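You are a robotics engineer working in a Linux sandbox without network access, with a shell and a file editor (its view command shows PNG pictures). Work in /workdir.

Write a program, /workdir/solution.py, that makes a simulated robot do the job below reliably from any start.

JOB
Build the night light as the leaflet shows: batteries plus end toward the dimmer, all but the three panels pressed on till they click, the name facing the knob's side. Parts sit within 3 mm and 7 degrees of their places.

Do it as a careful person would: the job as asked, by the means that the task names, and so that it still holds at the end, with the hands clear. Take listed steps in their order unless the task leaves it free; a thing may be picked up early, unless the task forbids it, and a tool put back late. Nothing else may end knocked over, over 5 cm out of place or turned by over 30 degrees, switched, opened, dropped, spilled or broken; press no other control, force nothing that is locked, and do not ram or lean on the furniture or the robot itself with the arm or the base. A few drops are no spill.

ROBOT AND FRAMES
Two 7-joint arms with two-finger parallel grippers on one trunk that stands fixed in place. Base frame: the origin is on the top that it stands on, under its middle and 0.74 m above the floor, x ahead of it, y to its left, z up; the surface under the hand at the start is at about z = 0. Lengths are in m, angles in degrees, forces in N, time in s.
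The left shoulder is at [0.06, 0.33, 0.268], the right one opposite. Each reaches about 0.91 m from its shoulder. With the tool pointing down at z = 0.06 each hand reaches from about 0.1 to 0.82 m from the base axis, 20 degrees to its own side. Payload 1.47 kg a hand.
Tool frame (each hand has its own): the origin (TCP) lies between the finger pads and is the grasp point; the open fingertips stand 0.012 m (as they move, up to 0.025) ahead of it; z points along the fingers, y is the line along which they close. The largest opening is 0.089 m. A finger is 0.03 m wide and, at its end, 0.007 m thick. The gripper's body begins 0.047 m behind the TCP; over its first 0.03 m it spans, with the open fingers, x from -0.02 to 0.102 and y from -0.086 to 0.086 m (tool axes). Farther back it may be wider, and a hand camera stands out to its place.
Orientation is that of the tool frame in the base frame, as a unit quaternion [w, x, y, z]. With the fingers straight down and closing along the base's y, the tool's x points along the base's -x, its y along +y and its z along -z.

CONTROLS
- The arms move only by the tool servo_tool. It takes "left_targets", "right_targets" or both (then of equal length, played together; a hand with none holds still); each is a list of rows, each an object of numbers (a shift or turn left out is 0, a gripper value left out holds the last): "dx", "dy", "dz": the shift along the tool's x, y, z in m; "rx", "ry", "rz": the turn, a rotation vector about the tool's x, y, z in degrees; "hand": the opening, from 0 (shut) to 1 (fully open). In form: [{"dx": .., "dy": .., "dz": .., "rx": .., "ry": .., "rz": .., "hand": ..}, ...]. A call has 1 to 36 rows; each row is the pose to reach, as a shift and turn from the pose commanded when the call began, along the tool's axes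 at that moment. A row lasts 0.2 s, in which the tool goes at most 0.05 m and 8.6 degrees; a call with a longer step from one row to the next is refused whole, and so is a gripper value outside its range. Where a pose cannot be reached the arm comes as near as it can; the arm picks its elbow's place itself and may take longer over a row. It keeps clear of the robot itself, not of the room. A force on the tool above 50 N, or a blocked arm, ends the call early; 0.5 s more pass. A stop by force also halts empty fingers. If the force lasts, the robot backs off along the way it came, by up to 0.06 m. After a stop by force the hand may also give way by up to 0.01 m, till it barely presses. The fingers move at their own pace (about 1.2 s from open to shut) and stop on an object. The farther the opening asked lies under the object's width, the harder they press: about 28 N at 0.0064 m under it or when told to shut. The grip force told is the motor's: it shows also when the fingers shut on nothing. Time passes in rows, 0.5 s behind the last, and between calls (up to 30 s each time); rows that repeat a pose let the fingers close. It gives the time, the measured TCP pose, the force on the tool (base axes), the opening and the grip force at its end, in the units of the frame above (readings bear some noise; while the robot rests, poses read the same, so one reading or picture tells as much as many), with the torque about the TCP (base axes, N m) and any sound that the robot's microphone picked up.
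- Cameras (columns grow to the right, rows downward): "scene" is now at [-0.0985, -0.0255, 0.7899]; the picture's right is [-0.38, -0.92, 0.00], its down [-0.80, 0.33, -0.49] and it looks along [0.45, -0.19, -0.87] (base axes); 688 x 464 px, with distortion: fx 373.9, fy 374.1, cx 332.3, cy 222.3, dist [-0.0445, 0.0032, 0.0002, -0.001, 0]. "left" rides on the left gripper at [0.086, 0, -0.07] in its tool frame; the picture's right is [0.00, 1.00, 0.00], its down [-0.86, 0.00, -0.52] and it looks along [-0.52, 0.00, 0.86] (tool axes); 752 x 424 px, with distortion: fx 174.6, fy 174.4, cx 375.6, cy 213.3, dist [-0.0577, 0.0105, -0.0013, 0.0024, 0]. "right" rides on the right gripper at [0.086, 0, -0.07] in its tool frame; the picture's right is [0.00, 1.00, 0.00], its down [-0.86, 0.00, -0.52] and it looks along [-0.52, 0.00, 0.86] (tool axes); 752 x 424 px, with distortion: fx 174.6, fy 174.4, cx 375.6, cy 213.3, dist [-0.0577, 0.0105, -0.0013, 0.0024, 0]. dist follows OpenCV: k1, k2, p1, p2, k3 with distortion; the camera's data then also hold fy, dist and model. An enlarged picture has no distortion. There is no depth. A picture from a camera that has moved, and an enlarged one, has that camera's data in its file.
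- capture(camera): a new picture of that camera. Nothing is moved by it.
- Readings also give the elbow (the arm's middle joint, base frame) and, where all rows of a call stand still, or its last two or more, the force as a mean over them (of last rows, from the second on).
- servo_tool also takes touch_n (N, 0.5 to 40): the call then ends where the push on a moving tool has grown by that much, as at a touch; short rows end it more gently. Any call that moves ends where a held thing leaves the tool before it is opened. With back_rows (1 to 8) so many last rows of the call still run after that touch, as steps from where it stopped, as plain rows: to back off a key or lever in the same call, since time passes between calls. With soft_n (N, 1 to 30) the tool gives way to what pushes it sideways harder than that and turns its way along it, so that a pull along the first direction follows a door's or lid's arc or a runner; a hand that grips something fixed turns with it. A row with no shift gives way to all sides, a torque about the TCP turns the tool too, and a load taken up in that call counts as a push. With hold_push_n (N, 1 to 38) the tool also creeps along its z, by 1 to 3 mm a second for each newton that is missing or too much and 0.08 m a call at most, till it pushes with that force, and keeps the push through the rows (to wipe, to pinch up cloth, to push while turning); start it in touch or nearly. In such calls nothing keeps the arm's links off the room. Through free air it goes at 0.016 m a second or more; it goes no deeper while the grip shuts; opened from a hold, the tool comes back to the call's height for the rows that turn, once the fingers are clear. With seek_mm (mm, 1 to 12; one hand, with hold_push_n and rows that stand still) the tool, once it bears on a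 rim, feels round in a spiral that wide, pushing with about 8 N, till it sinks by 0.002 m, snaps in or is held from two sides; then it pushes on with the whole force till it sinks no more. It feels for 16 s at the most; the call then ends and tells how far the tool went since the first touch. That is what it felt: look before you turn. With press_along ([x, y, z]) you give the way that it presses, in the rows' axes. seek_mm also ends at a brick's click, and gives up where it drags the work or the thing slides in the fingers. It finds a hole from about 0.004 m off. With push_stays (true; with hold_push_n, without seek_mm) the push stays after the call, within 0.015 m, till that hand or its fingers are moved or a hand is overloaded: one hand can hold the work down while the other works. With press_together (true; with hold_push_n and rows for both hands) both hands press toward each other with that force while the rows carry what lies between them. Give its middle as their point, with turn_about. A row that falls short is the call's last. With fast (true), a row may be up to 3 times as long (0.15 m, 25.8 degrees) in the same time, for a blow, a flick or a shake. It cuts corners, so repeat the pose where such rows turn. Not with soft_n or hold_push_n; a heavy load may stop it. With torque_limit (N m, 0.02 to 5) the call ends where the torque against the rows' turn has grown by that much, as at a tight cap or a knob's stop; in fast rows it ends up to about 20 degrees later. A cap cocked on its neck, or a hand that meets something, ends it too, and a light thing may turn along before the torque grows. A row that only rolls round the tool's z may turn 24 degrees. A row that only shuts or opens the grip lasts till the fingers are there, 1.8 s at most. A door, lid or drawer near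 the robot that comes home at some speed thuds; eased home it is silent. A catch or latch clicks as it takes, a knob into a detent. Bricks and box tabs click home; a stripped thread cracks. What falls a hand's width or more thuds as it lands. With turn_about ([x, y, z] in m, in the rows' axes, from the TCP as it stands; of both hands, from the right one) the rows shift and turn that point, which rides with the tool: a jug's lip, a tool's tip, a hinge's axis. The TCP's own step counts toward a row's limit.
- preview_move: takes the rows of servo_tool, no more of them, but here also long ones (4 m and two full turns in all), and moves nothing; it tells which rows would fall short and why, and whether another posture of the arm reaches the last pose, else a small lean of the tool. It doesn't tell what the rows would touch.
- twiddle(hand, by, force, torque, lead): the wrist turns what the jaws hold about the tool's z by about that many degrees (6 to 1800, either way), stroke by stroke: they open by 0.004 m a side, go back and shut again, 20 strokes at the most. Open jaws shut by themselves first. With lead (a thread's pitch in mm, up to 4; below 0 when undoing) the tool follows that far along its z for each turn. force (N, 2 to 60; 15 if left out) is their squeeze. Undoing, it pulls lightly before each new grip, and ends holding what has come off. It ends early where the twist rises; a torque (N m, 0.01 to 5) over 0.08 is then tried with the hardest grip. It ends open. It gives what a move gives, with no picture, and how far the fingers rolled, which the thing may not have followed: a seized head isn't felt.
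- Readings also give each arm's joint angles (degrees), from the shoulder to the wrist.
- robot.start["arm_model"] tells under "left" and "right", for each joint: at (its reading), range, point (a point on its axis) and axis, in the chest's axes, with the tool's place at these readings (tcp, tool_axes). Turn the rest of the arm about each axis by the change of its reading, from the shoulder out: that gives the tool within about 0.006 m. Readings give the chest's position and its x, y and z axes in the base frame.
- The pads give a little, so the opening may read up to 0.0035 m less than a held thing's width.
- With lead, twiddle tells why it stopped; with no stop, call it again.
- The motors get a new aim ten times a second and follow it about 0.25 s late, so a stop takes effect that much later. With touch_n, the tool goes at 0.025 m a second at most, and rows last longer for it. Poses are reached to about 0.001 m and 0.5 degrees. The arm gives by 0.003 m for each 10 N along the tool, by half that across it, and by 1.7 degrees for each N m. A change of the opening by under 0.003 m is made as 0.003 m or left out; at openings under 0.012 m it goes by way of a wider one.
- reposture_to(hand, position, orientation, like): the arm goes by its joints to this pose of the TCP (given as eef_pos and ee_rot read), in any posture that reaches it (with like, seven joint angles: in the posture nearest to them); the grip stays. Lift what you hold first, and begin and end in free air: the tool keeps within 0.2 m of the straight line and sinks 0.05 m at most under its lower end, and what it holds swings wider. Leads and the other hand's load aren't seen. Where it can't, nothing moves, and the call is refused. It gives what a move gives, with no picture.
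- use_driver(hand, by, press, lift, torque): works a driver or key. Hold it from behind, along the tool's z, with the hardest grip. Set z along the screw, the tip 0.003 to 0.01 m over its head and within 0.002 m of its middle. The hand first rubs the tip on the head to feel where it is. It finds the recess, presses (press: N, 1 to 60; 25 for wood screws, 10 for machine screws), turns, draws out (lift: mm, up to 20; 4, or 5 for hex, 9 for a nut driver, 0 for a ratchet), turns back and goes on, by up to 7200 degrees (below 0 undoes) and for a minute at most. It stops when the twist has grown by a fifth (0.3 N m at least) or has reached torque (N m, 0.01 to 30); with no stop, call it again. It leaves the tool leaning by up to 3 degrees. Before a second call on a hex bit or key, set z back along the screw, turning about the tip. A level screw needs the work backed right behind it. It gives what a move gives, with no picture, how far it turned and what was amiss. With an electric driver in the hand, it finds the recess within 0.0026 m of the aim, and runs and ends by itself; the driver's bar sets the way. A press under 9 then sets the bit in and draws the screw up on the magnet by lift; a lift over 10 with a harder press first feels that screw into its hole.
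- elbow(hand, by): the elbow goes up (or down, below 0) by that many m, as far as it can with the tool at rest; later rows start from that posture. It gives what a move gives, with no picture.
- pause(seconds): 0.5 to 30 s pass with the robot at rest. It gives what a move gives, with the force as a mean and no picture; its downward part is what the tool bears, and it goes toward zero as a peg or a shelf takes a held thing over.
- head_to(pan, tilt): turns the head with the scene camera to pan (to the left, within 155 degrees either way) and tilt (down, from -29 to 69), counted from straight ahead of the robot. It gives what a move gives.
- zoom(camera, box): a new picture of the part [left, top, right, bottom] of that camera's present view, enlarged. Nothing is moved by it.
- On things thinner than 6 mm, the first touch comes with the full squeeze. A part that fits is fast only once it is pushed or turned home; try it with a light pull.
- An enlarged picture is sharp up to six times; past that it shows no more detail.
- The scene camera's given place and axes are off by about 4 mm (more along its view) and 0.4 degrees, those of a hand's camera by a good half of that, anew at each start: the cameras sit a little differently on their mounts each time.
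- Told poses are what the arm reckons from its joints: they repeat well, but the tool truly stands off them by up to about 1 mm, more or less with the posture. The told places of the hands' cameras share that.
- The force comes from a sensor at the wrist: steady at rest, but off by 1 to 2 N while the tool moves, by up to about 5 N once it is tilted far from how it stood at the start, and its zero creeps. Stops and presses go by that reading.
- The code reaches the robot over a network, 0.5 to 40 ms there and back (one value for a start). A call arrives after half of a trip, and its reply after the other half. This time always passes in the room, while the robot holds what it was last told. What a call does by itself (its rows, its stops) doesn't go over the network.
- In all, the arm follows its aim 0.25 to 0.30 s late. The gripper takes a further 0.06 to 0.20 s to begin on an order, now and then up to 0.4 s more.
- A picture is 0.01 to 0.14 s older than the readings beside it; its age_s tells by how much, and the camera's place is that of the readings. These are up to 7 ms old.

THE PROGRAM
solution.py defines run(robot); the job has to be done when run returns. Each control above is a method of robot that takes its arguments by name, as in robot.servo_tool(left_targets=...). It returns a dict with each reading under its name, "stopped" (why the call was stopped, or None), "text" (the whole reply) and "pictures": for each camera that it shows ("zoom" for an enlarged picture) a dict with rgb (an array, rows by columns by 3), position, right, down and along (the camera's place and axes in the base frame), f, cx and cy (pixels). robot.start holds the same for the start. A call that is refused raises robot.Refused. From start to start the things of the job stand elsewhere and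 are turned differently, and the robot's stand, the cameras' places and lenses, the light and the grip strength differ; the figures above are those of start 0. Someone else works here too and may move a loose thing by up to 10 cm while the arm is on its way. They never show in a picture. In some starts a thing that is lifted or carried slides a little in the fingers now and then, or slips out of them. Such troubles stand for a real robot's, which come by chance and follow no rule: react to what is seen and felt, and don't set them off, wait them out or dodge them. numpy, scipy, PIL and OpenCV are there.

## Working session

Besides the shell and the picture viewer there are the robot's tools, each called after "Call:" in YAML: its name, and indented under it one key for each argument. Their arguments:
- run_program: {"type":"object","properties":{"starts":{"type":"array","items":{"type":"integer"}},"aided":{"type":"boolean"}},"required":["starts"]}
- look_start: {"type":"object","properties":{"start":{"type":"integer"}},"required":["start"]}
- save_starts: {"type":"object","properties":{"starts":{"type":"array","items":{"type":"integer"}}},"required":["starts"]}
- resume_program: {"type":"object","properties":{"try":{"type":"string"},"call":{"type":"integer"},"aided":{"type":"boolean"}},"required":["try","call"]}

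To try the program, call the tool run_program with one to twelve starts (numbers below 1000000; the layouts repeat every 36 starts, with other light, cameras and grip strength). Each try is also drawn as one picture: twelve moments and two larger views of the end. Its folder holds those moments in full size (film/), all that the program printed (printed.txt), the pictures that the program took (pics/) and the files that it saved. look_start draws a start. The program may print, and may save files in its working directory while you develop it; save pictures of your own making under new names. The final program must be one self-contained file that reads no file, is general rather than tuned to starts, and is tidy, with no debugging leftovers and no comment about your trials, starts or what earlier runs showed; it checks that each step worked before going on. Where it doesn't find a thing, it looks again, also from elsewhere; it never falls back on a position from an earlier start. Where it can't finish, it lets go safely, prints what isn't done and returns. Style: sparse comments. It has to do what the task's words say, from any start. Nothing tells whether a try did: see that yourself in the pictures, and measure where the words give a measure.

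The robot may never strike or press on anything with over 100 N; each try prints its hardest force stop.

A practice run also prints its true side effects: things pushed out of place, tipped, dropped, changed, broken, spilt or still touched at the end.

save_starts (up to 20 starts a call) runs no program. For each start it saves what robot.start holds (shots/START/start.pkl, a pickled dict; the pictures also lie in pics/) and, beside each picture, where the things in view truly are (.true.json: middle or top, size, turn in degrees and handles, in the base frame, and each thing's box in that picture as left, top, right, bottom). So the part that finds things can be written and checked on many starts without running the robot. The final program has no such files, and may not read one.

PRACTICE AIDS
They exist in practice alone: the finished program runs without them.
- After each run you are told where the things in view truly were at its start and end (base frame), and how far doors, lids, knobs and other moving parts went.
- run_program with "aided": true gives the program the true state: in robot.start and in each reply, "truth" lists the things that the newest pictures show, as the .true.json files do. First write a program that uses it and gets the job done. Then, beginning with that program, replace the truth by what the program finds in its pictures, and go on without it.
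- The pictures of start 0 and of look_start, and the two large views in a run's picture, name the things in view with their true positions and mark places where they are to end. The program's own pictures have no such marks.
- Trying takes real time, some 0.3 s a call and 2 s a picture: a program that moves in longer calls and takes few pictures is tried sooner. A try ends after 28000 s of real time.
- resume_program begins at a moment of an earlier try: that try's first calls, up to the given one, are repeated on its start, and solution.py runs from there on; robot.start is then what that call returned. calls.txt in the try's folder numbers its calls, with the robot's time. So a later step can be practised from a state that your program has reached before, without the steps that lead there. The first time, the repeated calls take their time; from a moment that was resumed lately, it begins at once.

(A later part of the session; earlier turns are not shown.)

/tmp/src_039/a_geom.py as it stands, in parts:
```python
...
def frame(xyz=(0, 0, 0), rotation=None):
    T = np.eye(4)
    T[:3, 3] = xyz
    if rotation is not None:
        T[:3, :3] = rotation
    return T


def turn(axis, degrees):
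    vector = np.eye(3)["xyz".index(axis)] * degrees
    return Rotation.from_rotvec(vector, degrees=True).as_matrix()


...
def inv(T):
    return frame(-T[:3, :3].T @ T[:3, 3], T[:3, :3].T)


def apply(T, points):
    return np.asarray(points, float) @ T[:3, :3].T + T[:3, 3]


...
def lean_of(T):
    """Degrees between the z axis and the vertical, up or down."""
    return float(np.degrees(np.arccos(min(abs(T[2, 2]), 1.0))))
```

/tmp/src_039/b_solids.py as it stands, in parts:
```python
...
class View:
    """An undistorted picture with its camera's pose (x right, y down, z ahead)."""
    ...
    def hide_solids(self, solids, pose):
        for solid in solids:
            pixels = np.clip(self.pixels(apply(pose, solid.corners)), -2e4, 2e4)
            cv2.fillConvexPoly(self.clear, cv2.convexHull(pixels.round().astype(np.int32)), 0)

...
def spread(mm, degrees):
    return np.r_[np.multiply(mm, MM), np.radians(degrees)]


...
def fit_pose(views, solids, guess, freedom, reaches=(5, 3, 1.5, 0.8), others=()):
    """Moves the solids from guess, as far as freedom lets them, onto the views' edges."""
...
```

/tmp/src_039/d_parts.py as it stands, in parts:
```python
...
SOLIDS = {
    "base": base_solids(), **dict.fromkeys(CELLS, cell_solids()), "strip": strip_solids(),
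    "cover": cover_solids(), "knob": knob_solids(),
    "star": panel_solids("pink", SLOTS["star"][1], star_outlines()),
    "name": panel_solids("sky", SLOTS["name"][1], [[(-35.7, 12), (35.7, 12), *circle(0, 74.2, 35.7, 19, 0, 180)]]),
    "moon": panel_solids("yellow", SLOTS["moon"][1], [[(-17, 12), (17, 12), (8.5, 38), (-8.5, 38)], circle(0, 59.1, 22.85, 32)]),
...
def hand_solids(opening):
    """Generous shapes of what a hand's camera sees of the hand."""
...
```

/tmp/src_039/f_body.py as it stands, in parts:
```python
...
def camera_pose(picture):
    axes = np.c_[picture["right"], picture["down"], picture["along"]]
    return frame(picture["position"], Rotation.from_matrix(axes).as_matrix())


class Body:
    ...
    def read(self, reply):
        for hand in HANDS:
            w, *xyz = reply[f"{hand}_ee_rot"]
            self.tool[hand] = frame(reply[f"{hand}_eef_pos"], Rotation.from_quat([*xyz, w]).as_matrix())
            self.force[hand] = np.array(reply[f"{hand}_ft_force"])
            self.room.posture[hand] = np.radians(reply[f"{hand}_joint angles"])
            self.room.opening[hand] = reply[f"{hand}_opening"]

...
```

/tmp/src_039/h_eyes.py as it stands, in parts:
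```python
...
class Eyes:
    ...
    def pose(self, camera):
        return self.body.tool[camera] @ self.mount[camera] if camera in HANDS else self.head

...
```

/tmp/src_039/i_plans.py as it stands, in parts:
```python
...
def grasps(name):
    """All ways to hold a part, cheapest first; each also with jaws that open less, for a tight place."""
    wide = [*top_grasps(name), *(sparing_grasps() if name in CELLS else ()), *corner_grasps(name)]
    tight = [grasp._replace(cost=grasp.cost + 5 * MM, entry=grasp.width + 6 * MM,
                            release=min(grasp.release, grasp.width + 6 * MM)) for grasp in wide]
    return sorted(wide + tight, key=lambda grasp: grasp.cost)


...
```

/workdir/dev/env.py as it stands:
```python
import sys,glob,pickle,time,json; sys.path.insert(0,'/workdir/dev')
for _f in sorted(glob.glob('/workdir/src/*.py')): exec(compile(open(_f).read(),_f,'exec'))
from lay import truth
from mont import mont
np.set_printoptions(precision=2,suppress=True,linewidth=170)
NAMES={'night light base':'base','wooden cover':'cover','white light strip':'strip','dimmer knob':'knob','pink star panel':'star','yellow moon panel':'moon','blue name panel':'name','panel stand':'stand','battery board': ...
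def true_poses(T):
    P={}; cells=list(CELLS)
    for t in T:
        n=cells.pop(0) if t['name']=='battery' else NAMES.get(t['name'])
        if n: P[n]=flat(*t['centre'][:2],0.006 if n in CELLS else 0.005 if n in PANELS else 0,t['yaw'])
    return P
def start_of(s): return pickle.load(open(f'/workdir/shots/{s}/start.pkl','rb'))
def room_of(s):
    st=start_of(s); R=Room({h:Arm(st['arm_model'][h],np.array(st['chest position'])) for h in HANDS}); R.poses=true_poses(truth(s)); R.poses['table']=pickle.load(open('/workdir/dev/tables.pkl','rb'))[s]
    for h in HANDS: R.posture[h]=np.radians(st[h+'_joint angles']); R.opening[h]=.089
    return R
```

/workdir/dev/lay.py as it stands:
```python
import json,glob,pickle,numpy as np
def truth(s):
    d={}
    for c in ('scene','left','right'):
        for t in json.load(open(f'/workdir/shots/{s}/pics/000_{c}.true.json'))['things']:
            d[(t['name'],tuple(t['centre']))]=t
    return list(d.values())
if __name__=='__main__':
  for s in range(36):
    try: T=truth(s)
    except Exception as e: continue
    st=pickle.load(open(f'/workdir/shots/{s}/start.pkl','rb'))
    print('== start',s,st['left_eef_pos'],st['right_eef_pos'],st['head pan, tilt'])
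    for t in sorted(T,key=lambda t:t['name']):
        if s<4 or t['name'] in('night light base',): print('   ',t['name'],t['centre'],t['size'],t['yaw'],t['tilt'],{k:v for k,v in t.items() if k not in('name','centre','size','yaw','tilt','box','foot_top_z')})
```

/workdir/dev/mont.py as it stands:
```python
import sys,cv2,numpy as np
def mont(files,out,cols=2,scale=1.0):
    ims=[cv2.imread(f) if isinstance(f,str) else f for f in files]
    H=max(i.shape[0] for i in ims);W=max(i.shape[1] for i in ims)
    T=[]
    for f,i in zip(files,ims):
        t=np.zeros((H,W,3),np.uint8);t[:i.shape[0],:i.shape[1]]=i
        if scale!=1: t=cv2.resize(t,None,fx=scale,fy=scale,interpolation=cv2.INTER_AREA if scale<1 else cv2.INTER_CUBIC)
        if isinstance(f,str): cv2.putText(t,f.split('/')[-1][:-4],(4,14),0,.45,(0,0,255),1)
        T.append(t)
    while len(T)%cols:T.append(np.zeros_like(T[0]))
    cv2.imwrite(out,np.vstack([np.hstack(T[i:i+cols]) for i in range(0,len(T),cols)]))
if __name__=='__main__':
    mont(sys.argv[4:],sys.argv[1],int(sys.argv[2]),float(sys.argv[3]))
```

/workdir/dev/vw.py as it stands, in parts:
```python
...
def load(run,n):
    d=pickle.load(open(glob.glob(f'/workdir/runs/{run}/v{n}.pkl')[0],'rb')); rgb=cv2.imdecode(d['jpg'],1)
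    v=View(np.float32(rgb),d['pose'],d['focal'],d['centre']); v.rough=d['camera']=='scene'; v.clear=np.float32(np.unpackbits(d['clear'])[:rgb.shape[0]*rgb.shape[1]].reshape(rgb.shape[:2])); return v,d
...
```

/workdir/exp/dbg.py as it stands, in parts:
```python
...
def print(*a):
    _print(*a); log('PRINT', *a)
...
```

```bash
cd /workdir && cat > dev/t_coverstat.py <<'E'
import re,glob,sys
for R in sorted(glob.glob('/workdir/runs/03[0-9]_*')+glob.glob('/workdir/runs/04*')):
    try: L=open(R+'/log.txt').read().split('\n')
    except: continue
    on=False; out=[]
    for l in L:
        t=re.sub(r'^\[\d+/\d+\] +','',l)
        if t.startswith('plan cover'): on=True; w=t.replace('[',' ').replace(']',' ').split(); out.append(f'|{w[2][0]} x{float(w[4]):.0f} t{w[-1]}')
        elif t.startswith('plan knob'): on=False
        elif on and t.startswith('rests'): out.append(t.split()[2])
        elif on and t.startswith('close base'): out.append('B'+re.sub(r' +',' ',t.split('err')[-1].split('tilt')[0]))
        elif on and t.startswith('load cover [') and 'err' in t: last='L'+re.sub(r' +',' ',t.split('err')[-1]); 
        if on and t.startswith('close base'): out.append(last)
        elif on and t.startswith('PRINT'): out.append('<'+t[15:40]+'>')
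    print(R.split('/')[-1][:3],R.split('start')[-1],' '.join(out)[:200])
E
python3 dev/t_coverstat.py
```

```text
030 10 |r x6 t15 4.5 |r x-36 t15 B [ 0.3 -0.4] 0.2  L [ 0.7 -0.4 -0.8] 0.3 tilt 0 -0.2 -0.2
030 12 |r x-36 t15 B [0.5 0.6] -0.6  L [ 2. -0.4 -1.8] -0.3 tilt 1 -0.0 0.1
030 22 |r x36 t15 B [ 0.4 -1.6] 0.6  L [ 1.2 -0.1 -1.6] 0.4 tilt 7 -1.7 0.5
030 26 |l x0 t0 <stopped in row 5 (left ha> |l x0 t0 B [-0.1 0.1] -0.1  L [ 0.4 0.2 -1.1] -0.2 tilt 1 0.2 0.0
030 3 |l x0 t0 B [ 0.3 -0.1] -0.2  L [ 0.7 -0.1 -0.9] -0.2 tilt 1 1.0 -0.1
030 32 |l x0 t0 B [0.1 0.6] 0.3  L [ 0.2 0.2 -0.3] 0.1 tilt 1 1.3 0.4
030 6 |r x-6 t15 B [0.4 0.4] 0.1  L [-0.7 0.1 0. ] 0.1 tilt 1 1.3 1.0
031 100 |l x0 t0 <the cover is not seen wel> |l x0 t0 <the cover lies differentl> |l x0 t0 B [-1. -0.9] 0.2  L [ 0.3 -0.4 -0.6] 0.5 tilt 1 0.9 0.0
031 101 |r x-6 t15 B [ 0.9 -0.4] 0.6  L [ 1.7 0.6 -0.1] 0.7 tilt 1 0.7 -0.2
031 102 |l x0 t0 <the cover is not seen wel> |l x0 t0 <the cover lies differentl> |r x-41 t30 B [-0.2 0.2] -0.4  L [-0.2 0.5 -0.9] -0.3 tilt 1 0.9 -0.5
031 103 |l x0 t0 B [0.5 0.1] -0.6  L [ 0. 0.1 -0.3] -0.3 tilt 0 1.1 0.1
031 104 |l x0 t0 B [0.1 0.3] -0.2  L [ 0.4 0.3 -0.4] -0.3 tilt 1 1.0 0.7
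031 105 |l x-30 t0 <stopped in row 4 (left ha> |l x-30 t0 <stopped in row 4 (left ha> <the right arm took anothe> |l x-30 t0 B [0.7 0.1] 0.1  L [ 1.6 0.9 -0.3] 0.1 tilt 0 1.0 0.5
031 106 |l x0 t0 <the left arm has no free > |l x0 t0 <the left arm has no free > |l x-6 t15 B [1.2 0.6] -0.6  L [ 0.7 0.4 -1. ] -0.4 tilt 0 0.6 0.4
031 107 |r x-6 t15 B [-0.2 0.1] -0.1  L [ 0.6 0.6 -0.6] -0.4 tilt 0 0.4 -0.3
031 108 |r x-30 t0 B [0.2 0.3] -0.2  L [ 0.5 -0.1 -1.8] -0.2 tilt 0 -0.6 0.7
031 109 |r x-71 t30 B [0.7 0.8] -0.2  L [ 0.3 0.6 -1.2] -0.4 tilt 0 -0.1 0.5
031 110 |l x0 t0 B [ 0.7 -0.4] -0.3  L [ 0.8 -0.3 -0.7] -0.0 tilt 2 0.5 0.7
031 111 |l x0 t0 B [ 0.7 -0.4] 0.0  L [0.5 0.3 0.2] -0.0 tilt 0 0.9 0.1
032 1 |r x-71 t30 |r x0 t0 B [ 0.4 -0.2] 0.1  L [ 0.8 -0.4 -0.5] -0.0 tilt 2 1.1 -0.5 < light is built.>
032 16 |l x-60 t0 |r x-24 t45 -1.2 |l x-24 t45 0.2 |r x0 t0 B [-0.8 -1.2] 0.3  L [ 0.1 -0.2 0.3] 0.3 tilt 0 1.1 -0.4 < light is built.>
032 19 |l x0 t0 <n row 1 (left hand): the > |l x0 t0 B [-0.5 0.2] 0.1  L [ 0.5 -0.5 0.2] 0.1 tilt 1 1.3 0.2 < light is built.>
032 24 |r x11 t30 |r x-56 t90 1.9 |r x-24 t45 1.1 |l x0 t0 B [-0.4 -0.4] 0.5  L [0.8 0.1 0.1] 0.5 tilt 1 1.0 0.0 < light is built.>
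032 7 |r x41 t30 |r x66 t15 B [-0.2 -0.2] 0.3  L [-1.1 0.9 -1. ] 0.2 tilt 0 0.9 0.8 < light is built.>
033 112 |r x6 t15 B [-1.3 0.5] 0.6  L [-1. -0.2 0.8] -0.1 tilt 1 1.2 0.6
033 113 |l x0 t0 B [-1.2 -0.5] 0.0  L [ 0.3 0.1 -0.1] 0.5 tilt 1 1.1 0.1
033 114 |r x-6 t15 B [0.5 0.4] -0.7  L [ 0.5 0.4 -1.5] 0.3 tilt 0 0.1 0.3
033 115 |r x41 t30 B [0.5 0.1] 0.3  L [-0.4 0.8 -0.1] 0.2 tilt 0 0.7 0.0
033 116 |l x0 t0 B [0.5 0.2] 0.2  L [ 0.3 -0.1 2.3] 0.2 tilt 1 4.2 3.6 3.5 3.4 3.4 3.4 3.3 9.9 3.2 3.2 10.1 <the cover has not gone in> B [-0. 0.2] 0.5  L [-0.1 0.2 -0.8] 0.2 tilt 0 0.9 -0.1
033 117 |l x0 t0 B [0.3 0.5] 0.1  L [ 0.4 0.8 -0.5] 0.2 tilt 1 2.0 -0.2
033 118 |r x6 t15 -0.3 |r x-36 t15 B [-0. 0.4] 0.5  L [ 0.9 0.4 -1.2] 0.3 tilt 0 0.5 0.2
033 119 
033 120 
033 121 |r x0 t0 <the cover is not seen wel> |r x0 t0 <the cover lies differentl> |r x0 t0 B [ 0.9 -0.6] 0.1  L [0.6 0.1 0.2] 0.0 tilt 2 1.1 1.1
033 122 |l x-30 t0 B [ 0.4 -0.3] 0.4  L [ 0.3 -0.7 0.2] 0.2 tilt 1 1.1 0.3
033 123 |l x30 t0 B [ 1. -0.6] -0.3  L [-0.9 -0.3 -1.3] -0.1 tilt 3 9.7 9.5 9.4 0.0 -0.2
034 116 |l x0 t0 B [-0. -0.1] 0.0  L [ 1. -0.1 -0.4] -0.4 tilt 1 1.3 -0.1
034 119 |r x30 t0 B [0.3 0.1] 0.3  L [ 0.2 -0.6 -2.7] 0.2 tilt 0 -0.7 -0.1
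034 120 |r x-36 t15 <the cover is not seen wel> |r x-36 t15 <the cover lies differentl> |r x-66 t15 B [ 0.8 -0.5] -0.3  L [ 0.7 0.4 -1.3] 0.5 tilt 1 0.3 0.2
034 124 |l x66 t15 B [-0.7 0.3] -0.1  L [-2.2 0. -0.4] -0.3 tilt 1 10.9 11.0 11.2 1.6 -0.1
034 3 |l x0 t0 B [ 0.5 -0.3] -0.2  L [ 0.7 -0.6 0.2] -0.3 tilt 1 1.4 0.0
036 27 
037 10 |r x6 t15 -1.8 |r x-36 t15 B [ 0.1 -0.4] 0.5  L [1.1 0.9 0.1] 0.4 tilt 3 1.1 -0.2
037 203 |r x0 t0 B [-0. -0.3] -0.1  L [ 0.4 -0.8 -0.4] 0.0 tilt 1 1.2 0.1
037 204 
037 206 |l x0 t0 B [ 0.1 -0.3] -0.0  L [ 0.7 -0.6 -0. ] -0.1 tilt 1 1.1 0.1
037 207 |r x30 t0 <the cover is not seen wel> |r x30 t0 <the cover lies differentl> |l x0 t0 B [-0.3 -0. ] -0.1  L [ 0.1 -0.2 0.1] -0.3 tilt 0 1.3 0.1
037 26 |l x0 t0 B [-1.1 0.2] -0.3  L [-0.5 0.4 -0.6] -0.6 tilt 1 6.1 6.2 6.3 6.1 6.1 6.1 6.1 5.9 6.1 5.8 6.1 <the cover has not gone in> B [0.1 0.3] 0.0  L [ 0.2 0.4 -1.4] -0.1 tilt 0 -0.2 -0.1
038 10 |r x6 t15 8.5 |r x-36 t15 B [ 0.7 -0.4] 0.4  L [ 0.4 -0.3 -1.2] -0.2 tilt 1 0.4 -0.1
038 119 |r x30 t0 <the cover is not seen wel> |r x30 t0 <the cover lies differentl> |r x0 t0 B [ 0. -1.1] -0.3  L [ 0.5 -0.4 -0.6] -0.5 tilt 1 1.4 -0.4
038 12 |r x-36 t15 <the cover is not seen wel> |r x-36 t15 <the cover lies differentl> |r x-36 t15 B [ 0.9 -0.2] -0.4  L [ 1.6 0.1 -0.9] 0.6 tilt 1 0.2 0.0
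038 200 |r x30 t0 B [ 0.4 -1. ] -0.2  L [ 0.3 0.3 -0.8] -0.3 tilt 1 1.3 -0.1
038 204 |r x11 t30 B [-0.3 -0.4] 0.5  L [-0. -0.2 -1.7] -0.3 tilt 2 0.4 0.1
038 24 |r x36 t15 B [-1.7 0.8] 0.2  L [-0.7 0.6 -0.8] -0.2 tilt 4 0.1 -0.3
038 29 |r x-6 t15 B [-0. -0.2] -0.3  L [0.5 0.2 0.1] -0.2 tilt 0 0.7 0.0
038 3 |l x0 t0 <the cover is not seen wel> |l x0 t0 <the cover lies differentl> |r x0 t0 B [-0.1 0.5] 0.3  L [0.3 0.7 0.5] 0.0 tilt 2 0.8 -0.8
038 32 |l x0 t0 B [0.8 0.2] -0.4  L [0. 0.5 0.3] 0.3 tilt 1 8.1 8.2 8.0 8.1 8.2 8.1 8.2 8.1 8.2 7.8 8.3 <the cover has not gone in> B [0.8 0.2] -0.1  L [-0. -0.1 -1.7] 0.3 tilt 0 -0.1 0.6
038 7 |r x41 t30 B [-0.5 -0.3] 0.1  L [-1.2 0.1 -0.5] -0.1 tilt 1 0.9 0.7
039 12 |r x-36 t15 B [0.8 0.4] -0.4  L [ 1.3 -0.8 -1.5] 0.4 tilt 5 0.0 0.1
039 126 |l x60 t0 B [0.9 0.4] 0.6  L [-0.1 0.7 -0.2] 0.3 tilt 0 1.5 0.3
039 127 |l x0 t0 <the cover is not seen wel> |l x0 t0 <the cover lies differentl> |l x0 t0 B [0.5 0.4] 0.2  L [ 0.2 -0.3 -0.4] 0.4 tilt 1 0.8 -0.2
039 128 |r x30 t0 B [1.3 0. ] 0.4  L [1.8 0.5 0.4] 0.3 tilt 2 2.1 -0.3
039 129 |r x-6 t15 B [1. 0.2] 0.5  L [ 0.4 -0.1 -0.6] 0.2 tilt 0 0.5 0.4
039 130 |r x36 t15 <the cover is not seen wel> |r x36 t15 <the cover lies differentl> |r x-36 t15 B [0.7 0.1] -0.0  L [ 0.9 0.4 -1.1] 0.0 tilt 0 0.0 -0.1
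039 200 |r x30 t0 B [ 0.6 -0.7] 0.0  L [-3.8 -0.1 -2. ] -0.1 tilt 4 16.2 16.1 16.0 -0.1 0.1
039 204 |r x11 t30 <stopped (right hand): the> |r x6 t15 B [0. 0.6] 0.4  L [-0.1 -0.4 -0.5] 0.3 tilt 4 0.6 -0.1
039 207 |r x30 t0 B [-0.9 1.3] -0.3  L [-1.2 0.7 -1.9] -0.4 tilt 7 -0.3 -0.3
039 32 |l x0 t0 B [0.8 0.4] -0.5  L [ 0.5 0.3 -0. ] -0.6 tilt 1 1.5 0.7
```

```bash
cd /workdir && cat src/h_eyes.py src/f_body.py && cat runs/040_start300/pics/584_zoom.json && sed -n 1,60p dev/vw.py
```

```text
WORK_AREA = (-0.08, 0.64, -0.7, 0.64)


class Eyes:
    """Takes pictures as views, with the robot itself masked out."""

    def __init__(self, body):
        self.body, self.room = body, body.room
        self.lens = body.robot.start["pictures"]
        self.head = camera_pose(self.lens["scene"])
        self.mount = {hand: inv(body.tool[hand]) @ camera_pose(self.lens[hand]) for hand in HANDS}
        self.calibrated = set()

    def pose(self, camera):
        return self.body.tool[camera] @ self.mount[camera] if camera in HANDS else self.head

    def sight(self, hand, tool, points):
        """The share of those points that the hand's camera would see past the hand and its load."""
        camera, load = tool @ self.mount[hand], self.room.load[hand]
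        groups = [(hand_solids(self.room.opening[hand]), tool), *([(SOLIDS[load[0]][:1], tool @ load[1])] if load else [])]
        local = apply(inv(camera), points)
        framed = np.all(np.abs(local[:, :2]) < local[:, 2:] * (1.7, 1.1), 1)
        return np.mean(framed & np.isinf(first_hit(camera[:3, 3], unit(points - camera[:3, 3]), groups)[1]))

    def view(self, camera, picture, fingers=False):
        rgb, focal, centre = picture["rgb"], picture["f"], (picture["cx"], picture["cy"])
        if "dist" in picture:
            lens = np.array([[focal, 0, centre[0]], [0, focal, centre[1]], [0, 0, 1]])
            rgb = cv2.undistort(rgb, lens, np.asarray(picture["dist"], float))
        view = View(rgb.astype(np.float32), self.pose(camera), focal, centre)
        view.rough = camera not in HANDS
        view.clear *= cv2.erode(np.uint8(cv2.blur(rgb.max(2), (3, 3)) > 0), np.ones((7, 7)))
        balls = [MAST_BALLS[:-2]]
        for hand in HANDS:
            standing = self.room.standing(hand, load=False)
            balls.append(standing[:np.sum(self.room.arms[hand].ball_link < 5)] if hand == camera else standing)
        if not fingers:
            view.hide_balls(np.vstack(balls))
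        if camera in HANDS and not fingers:
            view.hide_solids(hand_solids(self.room.opening[camera]), self.body.tool[camera])
        return view

    def zoom_on(self, camera, points, fingers=False):
        lens = self.lens[camera]
        local = apply(inv(self.pose(camera)), points)
        xy = np.clip(local[:, :2] / np.maximum(local[:, 2:], 1e-3), -2, 2)
        squares, (k1, k2) = dots(xy, xy)[:, None], lens["dist"][:2]
        pixels = xy * (1 + k1 * squares + k2 * squares ** 2) * lens["f"] + (lens["cx"], lens["cy"])
        size = np.array(lens["rgb"].shape[1::-1])
        low, high = np.clip([pixels.min(0), pixels.max(0)], 0, size)
        half = np.maximum((high - low) / 2, size / 12)
        middle = np.clip((low + high) / 2, half, size - half)
        box = np.round([*(middle - half), *(middle + half)]).astype(int).tolist()
        return self.view(camera, self.body.picture("zoom", camera=camera, box=box)["zoom"], fingers)

    def overview(self):
        """The work area through the scene camera, in six enlarged parts."""
        self.body.call("head_to", pan=0, tilt=66)
        self.head = camera_pose(self.body.picture("capture", camera="scene")["scene"])
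        xs, ys = np.linspace(*WORK_AREA[:2], 3), np.linspace(*WORK_AREA[2:], 4)
        return [self.zoom_on("scene", list(itertools.product(xs[i:i + 2], ys[j:j + 2], (0.0, 0.06))))
                for i in range(2) for j in range(3)]

    def calibrate(self, hand):
        """Finds how the hand's camera sits from how it sees the open fingers."""
        opening, tool = self.room.opening[hand], self.body.tool[hand]
        solids = finger_solids(opening)
        reach = opening / 2 + 0.022
        view = self.zoom_on(hand, apply(tool, list(itertools.product((-0.022, 0.022), (-reach, reach), (-0.02, 0.02)))), True)
        fit = fit_pose([view], solids, tool, spread((3, 3, 3), (0.25, 0.25, 0.25)), (6, 4, 2, 1, 0.6))
        if fit.score > 0.6:
            self.mount[hand] = inv(fit.pose) @ view.pose
            self.calibrated.add(hand)


# ---------------------------------------------------------------- moving and taking pictures

ROW_KEYS = ("dx", "dy", "dz", "rx", "ry", "rz")
FULL_OPENING = 0.089


class Trouble(Exception):
    """A step did not go as it should."""


# A picture that shows too little can also end a step in the arithmetic.
MISHAPS = (Trouble, ArithmeticError, LookupError, ValueError, cv2.error)


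def camera_pose(picture):
    axes = np.c_[picture["right"], picture["down"], picture["along"]]
    return frame(picture["position"], Rotation.from_matrix(axes).as_matrix())


class Body:
    """The robot's controls. Every reading is passed on to the room."""

    def __init__(self, robot):
        start = robot.start
        self.robot = robot
        self.room = Room({hand: Arm(start["arm_model"][hand], np.array(start["chest position"])) for hand in HANDS})
        self.tool, self.force, self.clicks, self.at_rest = {}, {}, 0, True
        self.read(start)

    def read(self, reply):
        for hand in HANDS:
            w, *xyz = reply[f"{hand}_ee_rot"]
            self.tool[hand] = frame(reply[f"{hand}_eef_pos"], Rotation.from_quat([*xyz, w]).as_matrix())
            self.force[hand] = np.array(reply[f"{hand}_ft_force"])
            self.room.posture[hand] = np.radians(reply[f"{hand}_joint angles"])
            self.room.opening[hand] = reply[f"{hand}_opening"]

    def call(self, control, **arguments):
        try:
            reply = getattr(self.robot, control)(**arguments)
        except self.robot.Refused as refusal:
            raise Trouble(f"{control} was refused: {refusal}") from None
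        heard = str(reply.get("heard", ""))
        self.clicks += "snap" in heard or "click" in heard
        if "left_eef_pos" in reply:
            self.read(reply)
            self.at_rest = control == "pause"
        return reply

    def shift(self, hand, change, step=0.03, touch=None):
        """Moves the tool straight by change, given in its own frame. True if a touch ended the move."""
        total = untwist(change)
        total[3:] = np.degrees(total[3:])
        count = int(max(np.linalg.norm(total[:3]) / step, np.linalg.norm(total[3:]) / 7) + 1)
        if count > 36:
            half = twist(untwist(change) / 2)
            return self.shift(hand, half, step, touch) or self.shift(hand, inv(half) @ change, step, touch)
        rows = [dict(zip(ROW_KEYS, map(float, total * (i + 1) / count))) for i in range(count)]
        reply = self.call("servo_tool", **{f"{hand}_targets": rows}, **({"touch_n": touch} if touch else {}))
        if "out of reach" in reply["text"]:
            raise Trouble(f"the {hand} hand fell short")
        if reply["stopped"] and not (touch and "as was asked" in reply["stopped"]):
            raise Trouble(reply["stopped"])
        return bool(reply["stopped"])

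    def slide(self, hand, target, step=0.03, touch=None):
        return self.shift(hand, inv(self.tool[hand]) @ target, step, touch)

    def nudge(self, hand, offset, step=0.03, touch=None):
        return self.shift(hand, frame(offset @ self.tool[hand][:3, :3]), step, touch)

    def grip(self, hand, opening):
        if abs(opening - self.room.opening[hand]) > 1.5 * MM:
            self.call("servo_tool", **{f"{hand}_targets": [{"hand": float(min(opening / FULL_OPENING, 1.0))}]})

    def reposture(self, hand, q, halvings=2):
        tool = self.room.arms[hand].tool_at(q)[0]
        x, y, z, w = Rotation.from_matrix(tool[:3, :3]).as_quat().tolist()
        try:
            reply = self.call("reposture_to", hand=hand, position=tool[:3, 3].tolist(),
                              orientation=[w, x, y, z], like=np.degrees(q).tolist())
        except Trouble:
            if not halvings:
                raise
            self.reposture(hand, (self.room.posture[hand] + q) / 2, halvings - 1)
            return self.reposture(hand, q, halvings - 1)
        if reply["stopped"]:
            raise Trouble(reply["stopped"])
        if self.room.apart(hand, q, self.room.posture[hand]) > 0.08:
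            raise Trouble(f"the {hand} arm took another posture")

    def steps_to(self, hand, q):
        """The postures to stop at on the way to q. A load goes in short steps, so that it is not flung away if it falls."""
        start, load = self.room.posture[hand], self.room.load[hand]
        count = np.max(np.abs(q - start) / (1, 1, 1, 1, 1, 1, 2))
        if load:
            path = [middle_of(load[0], tool @ load[1])[:2] for tool in self.room.arms[hand].tool_at(np.linspace(start, q, 9))]
            count = max(count, 8 * np.linalg.norm(np.diff(path, axis=0), axis=1).max() / (0.04 if load[0] in ROUND else 0.055))
        return np.linspace(start, q, int(count) + 2)[1:]

    def travel(self, hand, goal):
        """Takes the arm to a posture by a free way; one that can't be reached is not planned again."""
        if self.room.apart(hand, goal, self.room.posture[hand]) < 0.004:
            return
        self.room.barred[hand].append(goal)
        way = self.room.way(hand, goal)
        if way is None:
            raise Trouble(f"the {hand} arm has no free way")
        for node in way:
            for q in self.steps_to(hand, node):
                self.reposture(hand, q)
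        self.room.barred[hand].pop()

    def picture(self, control, **arguments):
        if not self.at_rest:
            self.call("pause", seconds=0.5)
        return self.call(control, **arguments)["pictures"]
{"position": [0.2509, -0.0295, 0.1481], "right": [0.9996, 0.0299, -0.0058], "down": [0.0248, -0.6883, 0.725], "along": [0.0177, -0.7248, -0.6888], "f": 309.2, "cx": 506.3, "cy": 204.4, "age_s": 0.042}from env import *
def load(run,n):
    d=pickle.load(open(glob.glob(f'/workdir/runs/{run}/v{n}.pkl')[0],'rb')); rgb=cv2.imdecode(d['jpg'],1)
    v=View(np.float32(rgb),d['pose'],d['focal'],d['centre']); v.rough=d['camera']=='scene'; v.clear=np.float32(np.unpackbits(d['clear'])[:rgb.shape[0]*rgb.shape[1]].reshape(rgb.shape[:2])); return v,d
class FB: pass
def finder_of(d):
    R=Room({}); R.poses=dict(d['poses']); R.load=dict(d['load']); R.built=list(d['built']); R.done=list(d.get('done',[])); R.opening=d['opening']
    e=FB(); e.room=R; e.body=FB(); e.body.tool=d['tool']; return Finder(e)
def log(*a,level=1): print(*a)
def report(*a): pass
import env; env.log=log; env.report=report
def draw(v,d,wires=True):
    im=np.ascontiguousarray(np.uint8(v.rgb*(.6+.4*v.clear[...,None]))[:,:,::-1])
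    if wires:
        G=dict(d['poses']); G.update({l[0]:d['tool'][h]@l[1] for h,l in d['load'].items() if l})
        for n,P in G.items():
            o=outline_in(v,SOLIDS[n],P,[(SOLIDS[m],Q) for m,Q in G.items() if m!=n]) if n not in ('leaflet','table') else None
            if o:
                for p in v.pixels(apply(P,o['point'])): cv2.circle(im,tuple(np.int32(p*8)),10,(0,255,0),-1,cv2.LINE_AA,3)
    return im
if __name__=='__main__':
    run,cols,sc=sys.argv[1],int(sys.argv[2]),float(sys.argv[3]); ims=[]
    for n in sys.argv[4:]:
        im=draw(*load(run,n.rstrip('r')),not n.endswith('r')); cv2.putText(im,n,(5,22),0,.8,(0,0,255),2); ims.append(im)
    mont(ims,'/workdir/pics/m.png',cols,sc)
```

```bash
cd /workdir && cat src/b_solids.py
```

```text
# ---------------------------------------------------------------- shapes

COLOURS = {
    "table": (185, 185, 185), "black": (55, 55, 55), "brass": (190, 145, 45),
    "steel": (170, 170, 170), "metal": (190, 190, 190), "print": (205, 205, 205), "wood": (178, 142, 96),
    "hole": (60, 48, 34), "white": (220, 220, 220), "led": (220, 180, 65),
    "cell": (45, 80, 168), "pink": (190, 110, 135), "yellow": (178, 157, 50),
    "sky": (100, 152, 200), "skip": (0, 0, 0),
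}
# Hue in degrees, how far it may stray, and the least saturation.
HUES = {"wood": (30, 11, 0.3), "led": (45, 11, 0.33), "yellow": (52, 8, 0.45), "pink": (342, 18, 0.25),
        "sky": (204, 9, 0.3), "cell": (221, 10, 0.5)}
KINDS = list(COLOURS)
KIND = {name: i for i, name in enumerate(KINDS)}
DARK_KINDS = ("black", "hole")


def contrast_table():
    """The RGB weights that best tell each kind from each other kind; zero where none do."""
    table = np.zeros((len(KINDS), len(KINDS), 3))
    for a, b in itertools.permutations(KINDS, 2):
        step = np.subtract(COLOURS[a], COLOURS[b], dtype=float)
        dark = (a in DARK_KINDS) + (b in DARK_KINDS)
        if dark == 0:
            step -= 0.9 * step.mean()
        if dark < 2 and "skip" not in (a, b) and np.linalg.norm(step) > 30:
            table[KIND[a], KIND[b]] = unit(step)
    table[KIND["metal"], [KIND["table"], KIND["metal"]]] = unit(np.ones(3))
    return table


CONTRAST = contrast_table()


class Solid:
    """A convex prism, given in mm by its anticlockwise outline and its two heights."""

    def __init__(self, kind, outline, z0, z1, place=np.eye(4), pitch=2.5, edges=True):
        self.kind = KIND[kind]
        outline = np.asarray(outline, float) * MM
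        count = len(outline)
        low = apply(place, np.c_[outline, np.full(count, z0 * MM)])
        high = apply(place, np.c_[outline, np.full(count, z1 * MM)])
        up = place[:3, 2]
        sides = unit(np.cross(np.roll(low, -1, 0) - low, up))
        self.corners = np.vstack([low, high])
        self.normals = np.vstack([sides, -up, up])
        self.offsets = np.r_[np.sum(sides * low, 1), -up @ low[0], up @ high[0]]
        samples = [np.zeros((0, 12))]
        for i in range(count if edges else 0):
            j = (i + 1) % count
            for a, b, n1, n2 in ((low[i], low[j], sides[i], -up), (high[i], high[j], sides[i], up),
                                 (low[i], high[i], sides[i], sides[i - 1])):
                length = np.linalg.norm(b - a)
                if length > 0.6 * MM:
                    n = max(1, int(length / (pitch * MM) + 0.37))
                    points = a + np.outer((np.arange(n) + 0.5) / n, b - a)
                    samples.append(np.c_[points, np.tile(np.r_[unit(b - a), n1, n2], (n, 1))])
        self.samples = np.vstack(samples)

    def depth(self, eye, rays):
        slope = rays @ self.normals.T
        t = (self.offsets - self.normals @ eye) / np.where(np.abs(slope) < 1e-12, 1e-12, slope)
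        enter = np.where(slope < 0, t, -np.inf).max(1)
        leave = np.where(slope < 0, np.inf, t).min(1)
        return np.where((enter < leave) & (enter > 0), enter, np.inf)

    def moved(self, pose, edges=True):
        solid, spin = copy.copy(self), pose[:3, :3].T
        solid.corners, solid.normals = apply(pose, self.corners), self.normals @ spin
        solid.offsets = self.offsets + solid.normals @ pose[:3, 3]
        samples = self.samples[:None if edges else 0]
        solid.samples = (samples.reshape(-1, 4, 3) @ spin).reshape(-1, 12) + np.r_[pose[:3, 3], np.zeros(9)]
        return solid


def rectangle(x0, x1, y0, y1):
    return [(x0, y0), (x1, y0), (x1, y1), (x0, y1)]


def circle(x, y, radius, count=24, start=0.0, sweep=360.0):
    angles = np.radians(start + np.linspace(0, sweep, count, endpoint=sweep < 360))
    return np.c_[x + radius * np.cos(angles), y + radius * np.sin(angles)]


def block(kind, x, y, length, width, z0, z1, **options):
    outline = rectangle(x - length / 2, x + length / 2, y - width / 2, y + width / 2)
    return Solid(kind, outline, z0, z1, **options)


def post(kind, x, y, radius, z0, z1, count=24, **options):
    return Solid(kind, circle(x, y, radius, count), z0, z1, **options)


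def first_hit(eye, rays, groups):
    """Kind and depth of what each ray meets first; groups hold (solids, pose)."""
    depth = np.full(len(rays), np.inf)
    kind = np.full(len(rays), KIND["table"])
    for solids, pose in groups:
        local_eye, local_rays = apply(inv(pose), eye), rays @ pose[:3, :3]
        for solid in solids:
            d = solid.depth(local_eye, local_rays)
            nearer = d < depth
            depth[nearer], kind[nearer] = d[nearer], solid.kind
    return kind, depth


# ---------------------------------------------------------------- fitting shapes to pictures

class View:
    """An undistorted picture with its camera's pose (x right, y down, z ahead)."""

    def __init__(self, rgb, pose, focal, centre):
        self.rgb, self.pose, self.focal, self.centre = rgb, pose, focal, np.asarray(centre, float)
        self.smooth = cv2.GaussianBlur(rgb, (0, 0), 0.7)
        self.clear, self.rough = np.ones(rgb.shape[:2], np.float32), False

    @property
    def eye(self):
        return self.pose[:3, 3]

    def pixels(self, points):
        local = (np.asarray(points) - self.eye) @ self.pose[:3, :3]
        return self.centre + self.focal * local[..., :2] / np.maximum(local[..., 2:], 1e-4)

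    def rays(self, pixels):
        xy = (np.asarray(pixels, float) - self.centre) / self.focal
        return unit(np.concatenate([xy, np.ones_like(xy[..., :1])], -1) @ self.pose[:3, :3].T)

    @staticmethod
    def sample(pixels, image):
        u, v = np.atleast_2d(*np.moveaxis(np.clip(pixels, -9, 9999).astype(np.float32), -1, 0))
        return cv2.remap(image, u, v, cv2.INTER_LINEAR).reshape(pixels.shape[:-1] + image.shape[2:])

    def shows(self, pixels):
        return self.sample(pixels, self.clear) > 0.99

    def hide_balls(self, balls):
        height, width = self.clear.shape
        rays = self.rays(np.moveaxis(np.mgrid[2:width:4, 2:height:4], 0, -1))
        to = balls[:, :3] - self.eye
        tangent = np.sqrt(np.maximum(dots(to, to) - balls[:, 3] ** 2, 1e-6))
        free = np.all(rays @ to.T < tangent, -1).T.astype(np.float32)
        self.clear *= cv2.resize(free, (width, height), interpolation=cv2.INTER_NEAREST)

    def hide_solids(self, solids, pose):
        for solid in solids:
            pixels = np.clip(self.pixels(apply(pose, solid.corners)), -2e4, 2e4)
            cv2.fillConvexPoly(self.clear, cv2.convexHull(pixels.round().astype(np.int32)), 0)

    def colours_at(self, points):
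        pixels = self.pixels(points)
        return self.sample(pixels, self.smooth)[self.shows(pixels)]

    def likeness(self):
        """How much each pixel looks like each coloured kind, taking the brighter dull pixels for grey."""
        usable = self.smooth[::4, ::4][self.clear[::4, ::4] > 0]
        dull = usable[(usable.min(1) > 0.73 * usable.max(1)) & (usable.min(1) > 80)]
        grey = np.median(dull[dull.sum(1) >= np.median(dull.sum(1))], 0) if len(dull) > 200 else 170.0
        hue, colour, light = cv2.split(cv2.cvtColor(np.float32(self.smooth / grey), cv2.COLOR_RGB2HSV))
        greyish = ramp(colour, 0.55, 0.35)
        maps = {"black": ramp(light, 0.6, 0.4) * greyish, "jet": ramp(light, 0.38, 0.28) * greyish}
        for kind, (middle, half, least) in HUES.items():
            maps[kind] = ramp(np.abs(wrap(hue - middle)), half + 5, half) * ramp(colour, least - 0.1, least)
            maps[kind] *= ramp(light, 0.12, 0.22)
        maps["metal"] = self.pale_bars(np.float32((colour < 0.22) & (light > 0.5)))
        return maps

    def pale_bars(self, pale):
        """Where pale pixels are not the table: they have sharp edges, or are narrow."""
        light = np.log(self.smooth.sum(2) + 60)
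        fine = np.abs(cv2.GaussianBlur(light, (0, 0), 0.8) - cv2.GaussianBlur(light, (0, 0), 2))
        edges = ramp(fine - 2.5 * np.median(fine), 0.002, 0.01) * cv2.erode(pale, np.ones((9, 9)))
        wide = cv2.morphologyEx(pale, cv2.MORPH_OPEN, cv2.getStructuringElement(cv2.MORPH_ELLIPSE, (41, 41)))
        return pale * np.maximum(ramp(cv2.GaussianBlur(edges, (0, 0), 5), 0.05, 0.3), 1 - wide)


def outline_in(view, solids, pose, others=()):
    """The points of the solids' outlines that this view should show as edges."""
    samples = np.vstack([s.samples for s in solids])
    own = np.repeat([s.kind for s in solids], [len(s.samples) for s in solids])
    sight, points = samples[:, :3] - apply(inv(pose), view.eye), apply(pose, samples[:, :3])
    faces = np.sum([dots(sight, samples[:, 6:9]) < 0, dots(sight, samples[:, 9:]) < 0], 0)
    # Bare metal shows its creases too, but not the edges that lie in its shadow.
    keep = np.where(own == KIND["metal"], (faces > 0) & (points[:, 2] > 2.5 * MM), faces == 1)
    keep &= view.shows(view.pixels(points))
    if not keep.any():
        return None
    samples, own, sight, points = samples[keep], own[keep], sight[keep], points[keep]
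    out = unit(np.cross(samples[:, 3:6], sight))
    out *= np.sign(np.sum(out * (samples[:, 6:9] + samples[:, 9:]), 1))[:, None]
    out = out @ pose[:3, :3].T
    offsets = np.array([-0.25, 0.25, -0.6, 1.2])[:, None, None] * MM
    rays = unit(points + offsets * out - view.eye).reshape(-1, 3)
    kind, depth = (a.reshape(4, -1) for a in first_hit(view.eye, rays, [(solids, pose), *others]))
    weights = CONTRAST[own, kind[1]]
    keep = (kind[0] == own) & (kind[2] == own) & (kind[1] == kind[3]) & weights.any(1)
    keep &= depth[1] > np.linalg.norm(sight, axis=1) - 1.5 * MM
    either = (own == KIND["metal"]) & np.isin(kind[1], (KIND["table"], KIND["metal"]))
    return dict(point=samples[keep, :3], tangent=samples[keep, 3:6], out=out[keep],
                weights=weights[keep], either=either[keep]) if keep.any() else None


def find_edges(view, outline, pose, reach):
    """Adds to an outline the planes through the eye in which its edges were found."""
    points = apply(pose, outline["point"])
    tangent = outline["tangent"] @ pose[:3, :3].T
    at = view.pixels(points)
    along = unit(view.pixels(points + MM * tangent) - at)
    across = along[:, ::-1] * (1, -1)
    scale = np.sum((view.pixels(points + MM * outline["out"]) - at) * across, 1) / MM
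    across, scale = across * np.sign(scale)[:, None], np.abs(scale)
    span = np.maximum(reach * scale, 2.0)
    stride = max(0.5, np.median(span) / 24)
    half = max(2, int(round(min(0.5 * MM * np.median(scale), 2.0) / stride)))
    count = int(min(span.max(), 2 * np.median(span)) / stride) + half + 1
    steps = np.arange(-count, count + 1) * stride
    line = at[:, None] + steps[:, None] * across[:, None]
    side = np.clip(0.5 * MM * scale, 0.5, 2.5)[:, None, None] * along[:, None]
    profile = sum(view.sample(line + k * side, view.smooth) for k in (-1, 0, 1)) / 3
    signal = np.einsum("nkc,nc->nk", profile, outline["weights"])
    kernel = np.r_[np.ones(half), 0, -np.ones(half)][None] / half
    response = cv2.filter2D(signal, -1, kernel, borderType=cv2.BORDER_REPLICATE)
    response = np.where(outline["either"][:, None], np.abs(response), response)
    peak = (response >= np.roll(response, 1, 1)) & (response > np.roll(response, -1, 1))
    peak &= (np.abs(steps) <= span[:, None]) & (cv2.erode(np.uint8(view.shows(line)), np.ones((1, 2 * half + 1))) > 0)
    peak[:, :half] = peak[:, -half:] = False
    merit = np.minimum(response, 40) + 0.15 * response
    merit = np.where(peak, merit * (1 - 0.5 * (steps / span[:, None]) ** 2), -1)
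    rows, best = np.arange(len(at)), np.clip(merit.argmax(1), 1, len(steps) - 2)
    before, top, after = (response[rows, best + k] for k in (-1, 0, 1))
    shift = 0.5 * (before - after) / np.minimum(before - 2 * top + after, -1e-6)
    found = at + (steps[best] + np.clip(shift, -1, 1) * stride)[:, None] * across
    plane = unit(np.cross(view.rays(found), view.rays(found + along))) @ view.pose[:3, :3]
    seen = (merit[rows, best] > 0) & (top > 5 + 5 * outline["either"])
    return dict(outline, plane=plane, seen=seen, grain=np.maximum(0.12 * MM, 0.35 / scale))


def edge_errors(edges, pose_in_camera):
    """Misses of the edges in m, and how they change with the thing's pose."""
    local = edges["plane"] @ pose_in_camera[:3, :3]
    return dots(edges["plane"], apply(pose_in_camera, edges["point"])), np.c_[local, np.cross(edges["point"], local)]


def robust_weights(edges, error, width):
    width = np.maximum(width, 4 * edges["grain"])
    return edges["seen"] * np.clip(1 - (error / width) ** 2, 0, 1) ** 2 / (3 * edges["grain"]) ** 2


def spread(mm, degrees):
    return np.r_[np.multiply(mm, MM), np.radians(degrees)]


class Fit(namedtuple("Fit", "pose count total")):
    """A pose, with how many of the edge points that should show were found in their places."""

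    @property
    def score(self):
        return self.count / max(self.total, 1)


def fit_pose(views, solids, guess, freedom, reaches=(5, 3, 1.5, 0.8), others=()):
    """Moves the solids from guess, as far as freedom lets them, onto the views' edges."""
    pose, stiffness = guess, np.diag(1 / freedom ** 2)
    for reach in np.multiply(reaches, MM):
        found = []
        for view in views:
            outline = outline_in(view, solids, pose, others)
            if outline:
                found.append((view, find_edges(view, outline, pose, reach)))
        if not found:
            return Fit(pose, 0, 0)
        for width in reach * np.array([1.5, 1.0, 0.7, 0.5, 0.5]):
            H, g = stiffness.copy(), stiffness @ untwist(inv(guess) @ pose)
            for view, edges in found:
                error, J = edge_errors(edges, inv(view.pose) @ pose)
                weighted = J.T * robust_weights(edges, error, width)
                H, g = H + weighted @ J, g + weighted @ error
            pose = pose @ twist(-np.linalg.solve(H, g))
    good = np.concatenate([edges["seen"] & (np.abs(edge_errors(edges, inv(view.pose) @ pose)[0])
                                            < np.maximum(0.45 * MM, 2.5 * edges["grain"])) for view, edges in found])
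    return Fit(pose, int(good.sum()), len(good))
```

```bash
cd /workdir/dev && cat > t_300.py <<'E'
from env import *
import json
from PIL import Image
R='/workdir/runs/040_start300/pics/'
def vw(n):
    j=json.load(open(R+f'{n}_zoom.json')); rgb=np.float32(Image.open(R+f'{n}_zoom.png').convert('RGB'))
    return View(rgb,camera_pose(j),j['f'],(j['cx'],j['cy']))
j=json.load(open(R+'000_right.json'))
mount=frame((0.08575,0,-0.0704),np.c_[(0,1,0),(-0.856,0,-0.517),(-0.517,0,0.856)])
mount[:3,:3]=Rotation.from_matrix(mount[:3,:3]).as_matrix()
np.set_printoptions(precision=1,suppress=True)
for n in (407,420,423,572,581,584,676,684):
    v=vw(n); tool=v.pose@inv(mount); v.hide_solids(hand_solids(0.058),tool)
    best=[]
    for g in grasps('cover'):
        if g.width<0.05 or g.width>0.06 or g.entry<0.07 or not g.final: continue
        if (tool@inv(g.pose))[2,2]<0.95 or abs((tool@inv(g.pose))[2,0])>0.1: continue
        for tilt in (0,-6,6,-12,12,-18,18):
            P=tool@frame(rotation=turn('y',tilt))@inv(g.pose)
            f=fit_pose([v],SOLIDS['cover'],P,spread((5,.5,5),(.5,5,.5)),(8,5,3,1.5,.8))
            best.append((f.count*f.score,f,g,tilt))
    _,f,g,t=max(best,key=lambda b:b[0])
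    P=f.pose
    print(n,f.count,f.total,'grasp',g.pose[:3,3]*1e3,round(lean_of(g.pose)),'tool',tool[:3,3]*1e3,round(lean_of(tool)),'cover',P[:3,3]*1e3,'pitch',round(np.degrees(np.arcsin(P[2,0])),1),'ends z',apply(P,[(-.098,0,0),(.098,0,0)])[:,2]*1e3)
E
OMP_NUM_THREADS=1 PYTHONPATH=.:$PYTHONPATH python3 t_300.py
```

```text
407 277 329 grasp [-35.5   0.   38.6] 15 tool [ 338.3 -136.2  175.1] 15 cover [ 303.1 -142.   135.2] pitch 0.4 ends z [134.5 135.9]
420 58 67 grasp [-35.5   0.   38.6] 15 tool [ 254.  -132.6  170.2] 14 cover [ 254.8 -168.   130.6] pitch 0.2 ends z [130.2 130.9]
423 271 329 grasp [-5.5  0.  38.6] 15 tool [ 252.3 -134.9  104. ] 14 cover [ 252.5 -170.    63.4] pitch -0.6 ends z [64.4 62.3]
572 284 293 grasp [-35.5   0.   38.6] 15 tool [ 123.7 -134.9  176.1] 15 cover [ 123.  -165.2  129.6] pitch -14.2 ends z [153.7 105.5]
581 30 31 grasp [35.5 -0.  38.6] 15 tool [ 256.  -128.   169.9] 15 cover [ 256.6 -158.7  125.3] pitch 13.1 ends z [103.1 147.4]
584 239 293 grasp [-35.5   0.   38.6] 15 tool [ 253.7 -130.8  102.9] 15 cover [ 253.3 -161.    56.2] pitch -14.4 ends z [80.5 31.8]
676 300 305 grasp [-65.5   0.   38.6] 15 tool [ 124.  -135.2  175.9] 16 cover [ 124.1 -165.8  126.9] pitch -13.1 ends z [149.  104.7]
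684 35 35 grasp [35.5 -0.  38.6] 15 tool [ 253.7 -130.3  169. ] 15 cover [ 254.  -161.2  122.1] pitch 11.8 ends z [102.  142.2]
```

```bash
cd /workdir && cat runs/0{2,3,4}*/printed.txt runs/0{2,3}*/log.txt 2>/dev/null | grep -o -E "Trouble: .*" | sed -E 's/in row [0-9]+ //; s/(left|right)/X/; s/(first|second) battery/battery/' | cut -c1-70 | sort | uniq -c | sort -rn | head -50; grep -l "base lies differently" runs/*/log.txt runs/*/printed.txt 2>/dev/null
```

```text
     68 Trouble: stopped (X hand): the held thing left the tool; the commanded
     28 Trouble: X the tool.
     16 Trouble: the cover lies differently.
     15 Trouble: the name is not found.
     15 Trouble: the cover is not seen well from near.
     11 Trouble: the strip is not where it seemed to be.
     11 Trouble: the battery is not where it seemed to be.
     10 Trouble: the cover is not where it seemed to be.
     10 Trouble: no hand can take the battery.
      8 Trouble: the strip is not seen well from near.
      7 Trouble: the knob is not where it seemed to be.
      6 Trouble: the X hand met something.
      5 Trouble: the strip lies differently.
      5 Trouble: the name has not gone in.
      5 Trouble: the knob is not seen well from near.
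      5 Trouble: the cover is not where it was.
      5 Trouble: the cover can be set down nowhere.
      5 Trouble: the battery can be set down nowhere.
      5 Trouble: the X arm took another posture.
      5 Trouble: the X arm has no free way.
      4 Trouble: the knob lies differently.
      4 Trouble: the cover has not gone in.
      3 Trouble: no hand can take the moon.
      2 Trouble: the star has not gone in.
      2 Trouble: the name is not where it seemed to be.
      2 Trouble: the moon is not where it seemed to be.
      2 Trouble: the knob is not found.
      2 Trouble: the battery lies differently.
      2 Trouble: the battery has not gone in.
      2 Trouble: the base is not where it seemed to be.
      2 Trouble: the base is not seen well from near.
      2 Trouble: no hand can take the knob.
      1 Trouble: the star is not in its seat.
      1 Trouble: the knob has not gone in.
      1 Trouble: the cover sits askew.
      1 Trouble: the cover has not clicked.
      1 Trouble: the base lies differently.
      1 Trouble: stopped (X hand): the force on the tool passed its limit at 5
      1 Trouble: stopped (X hand): the arm was blocked (forearm on something o
      1 Trouble: reposture_to was refused: it found no way there; nothing move
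runs/040_start300/printed.txt
```

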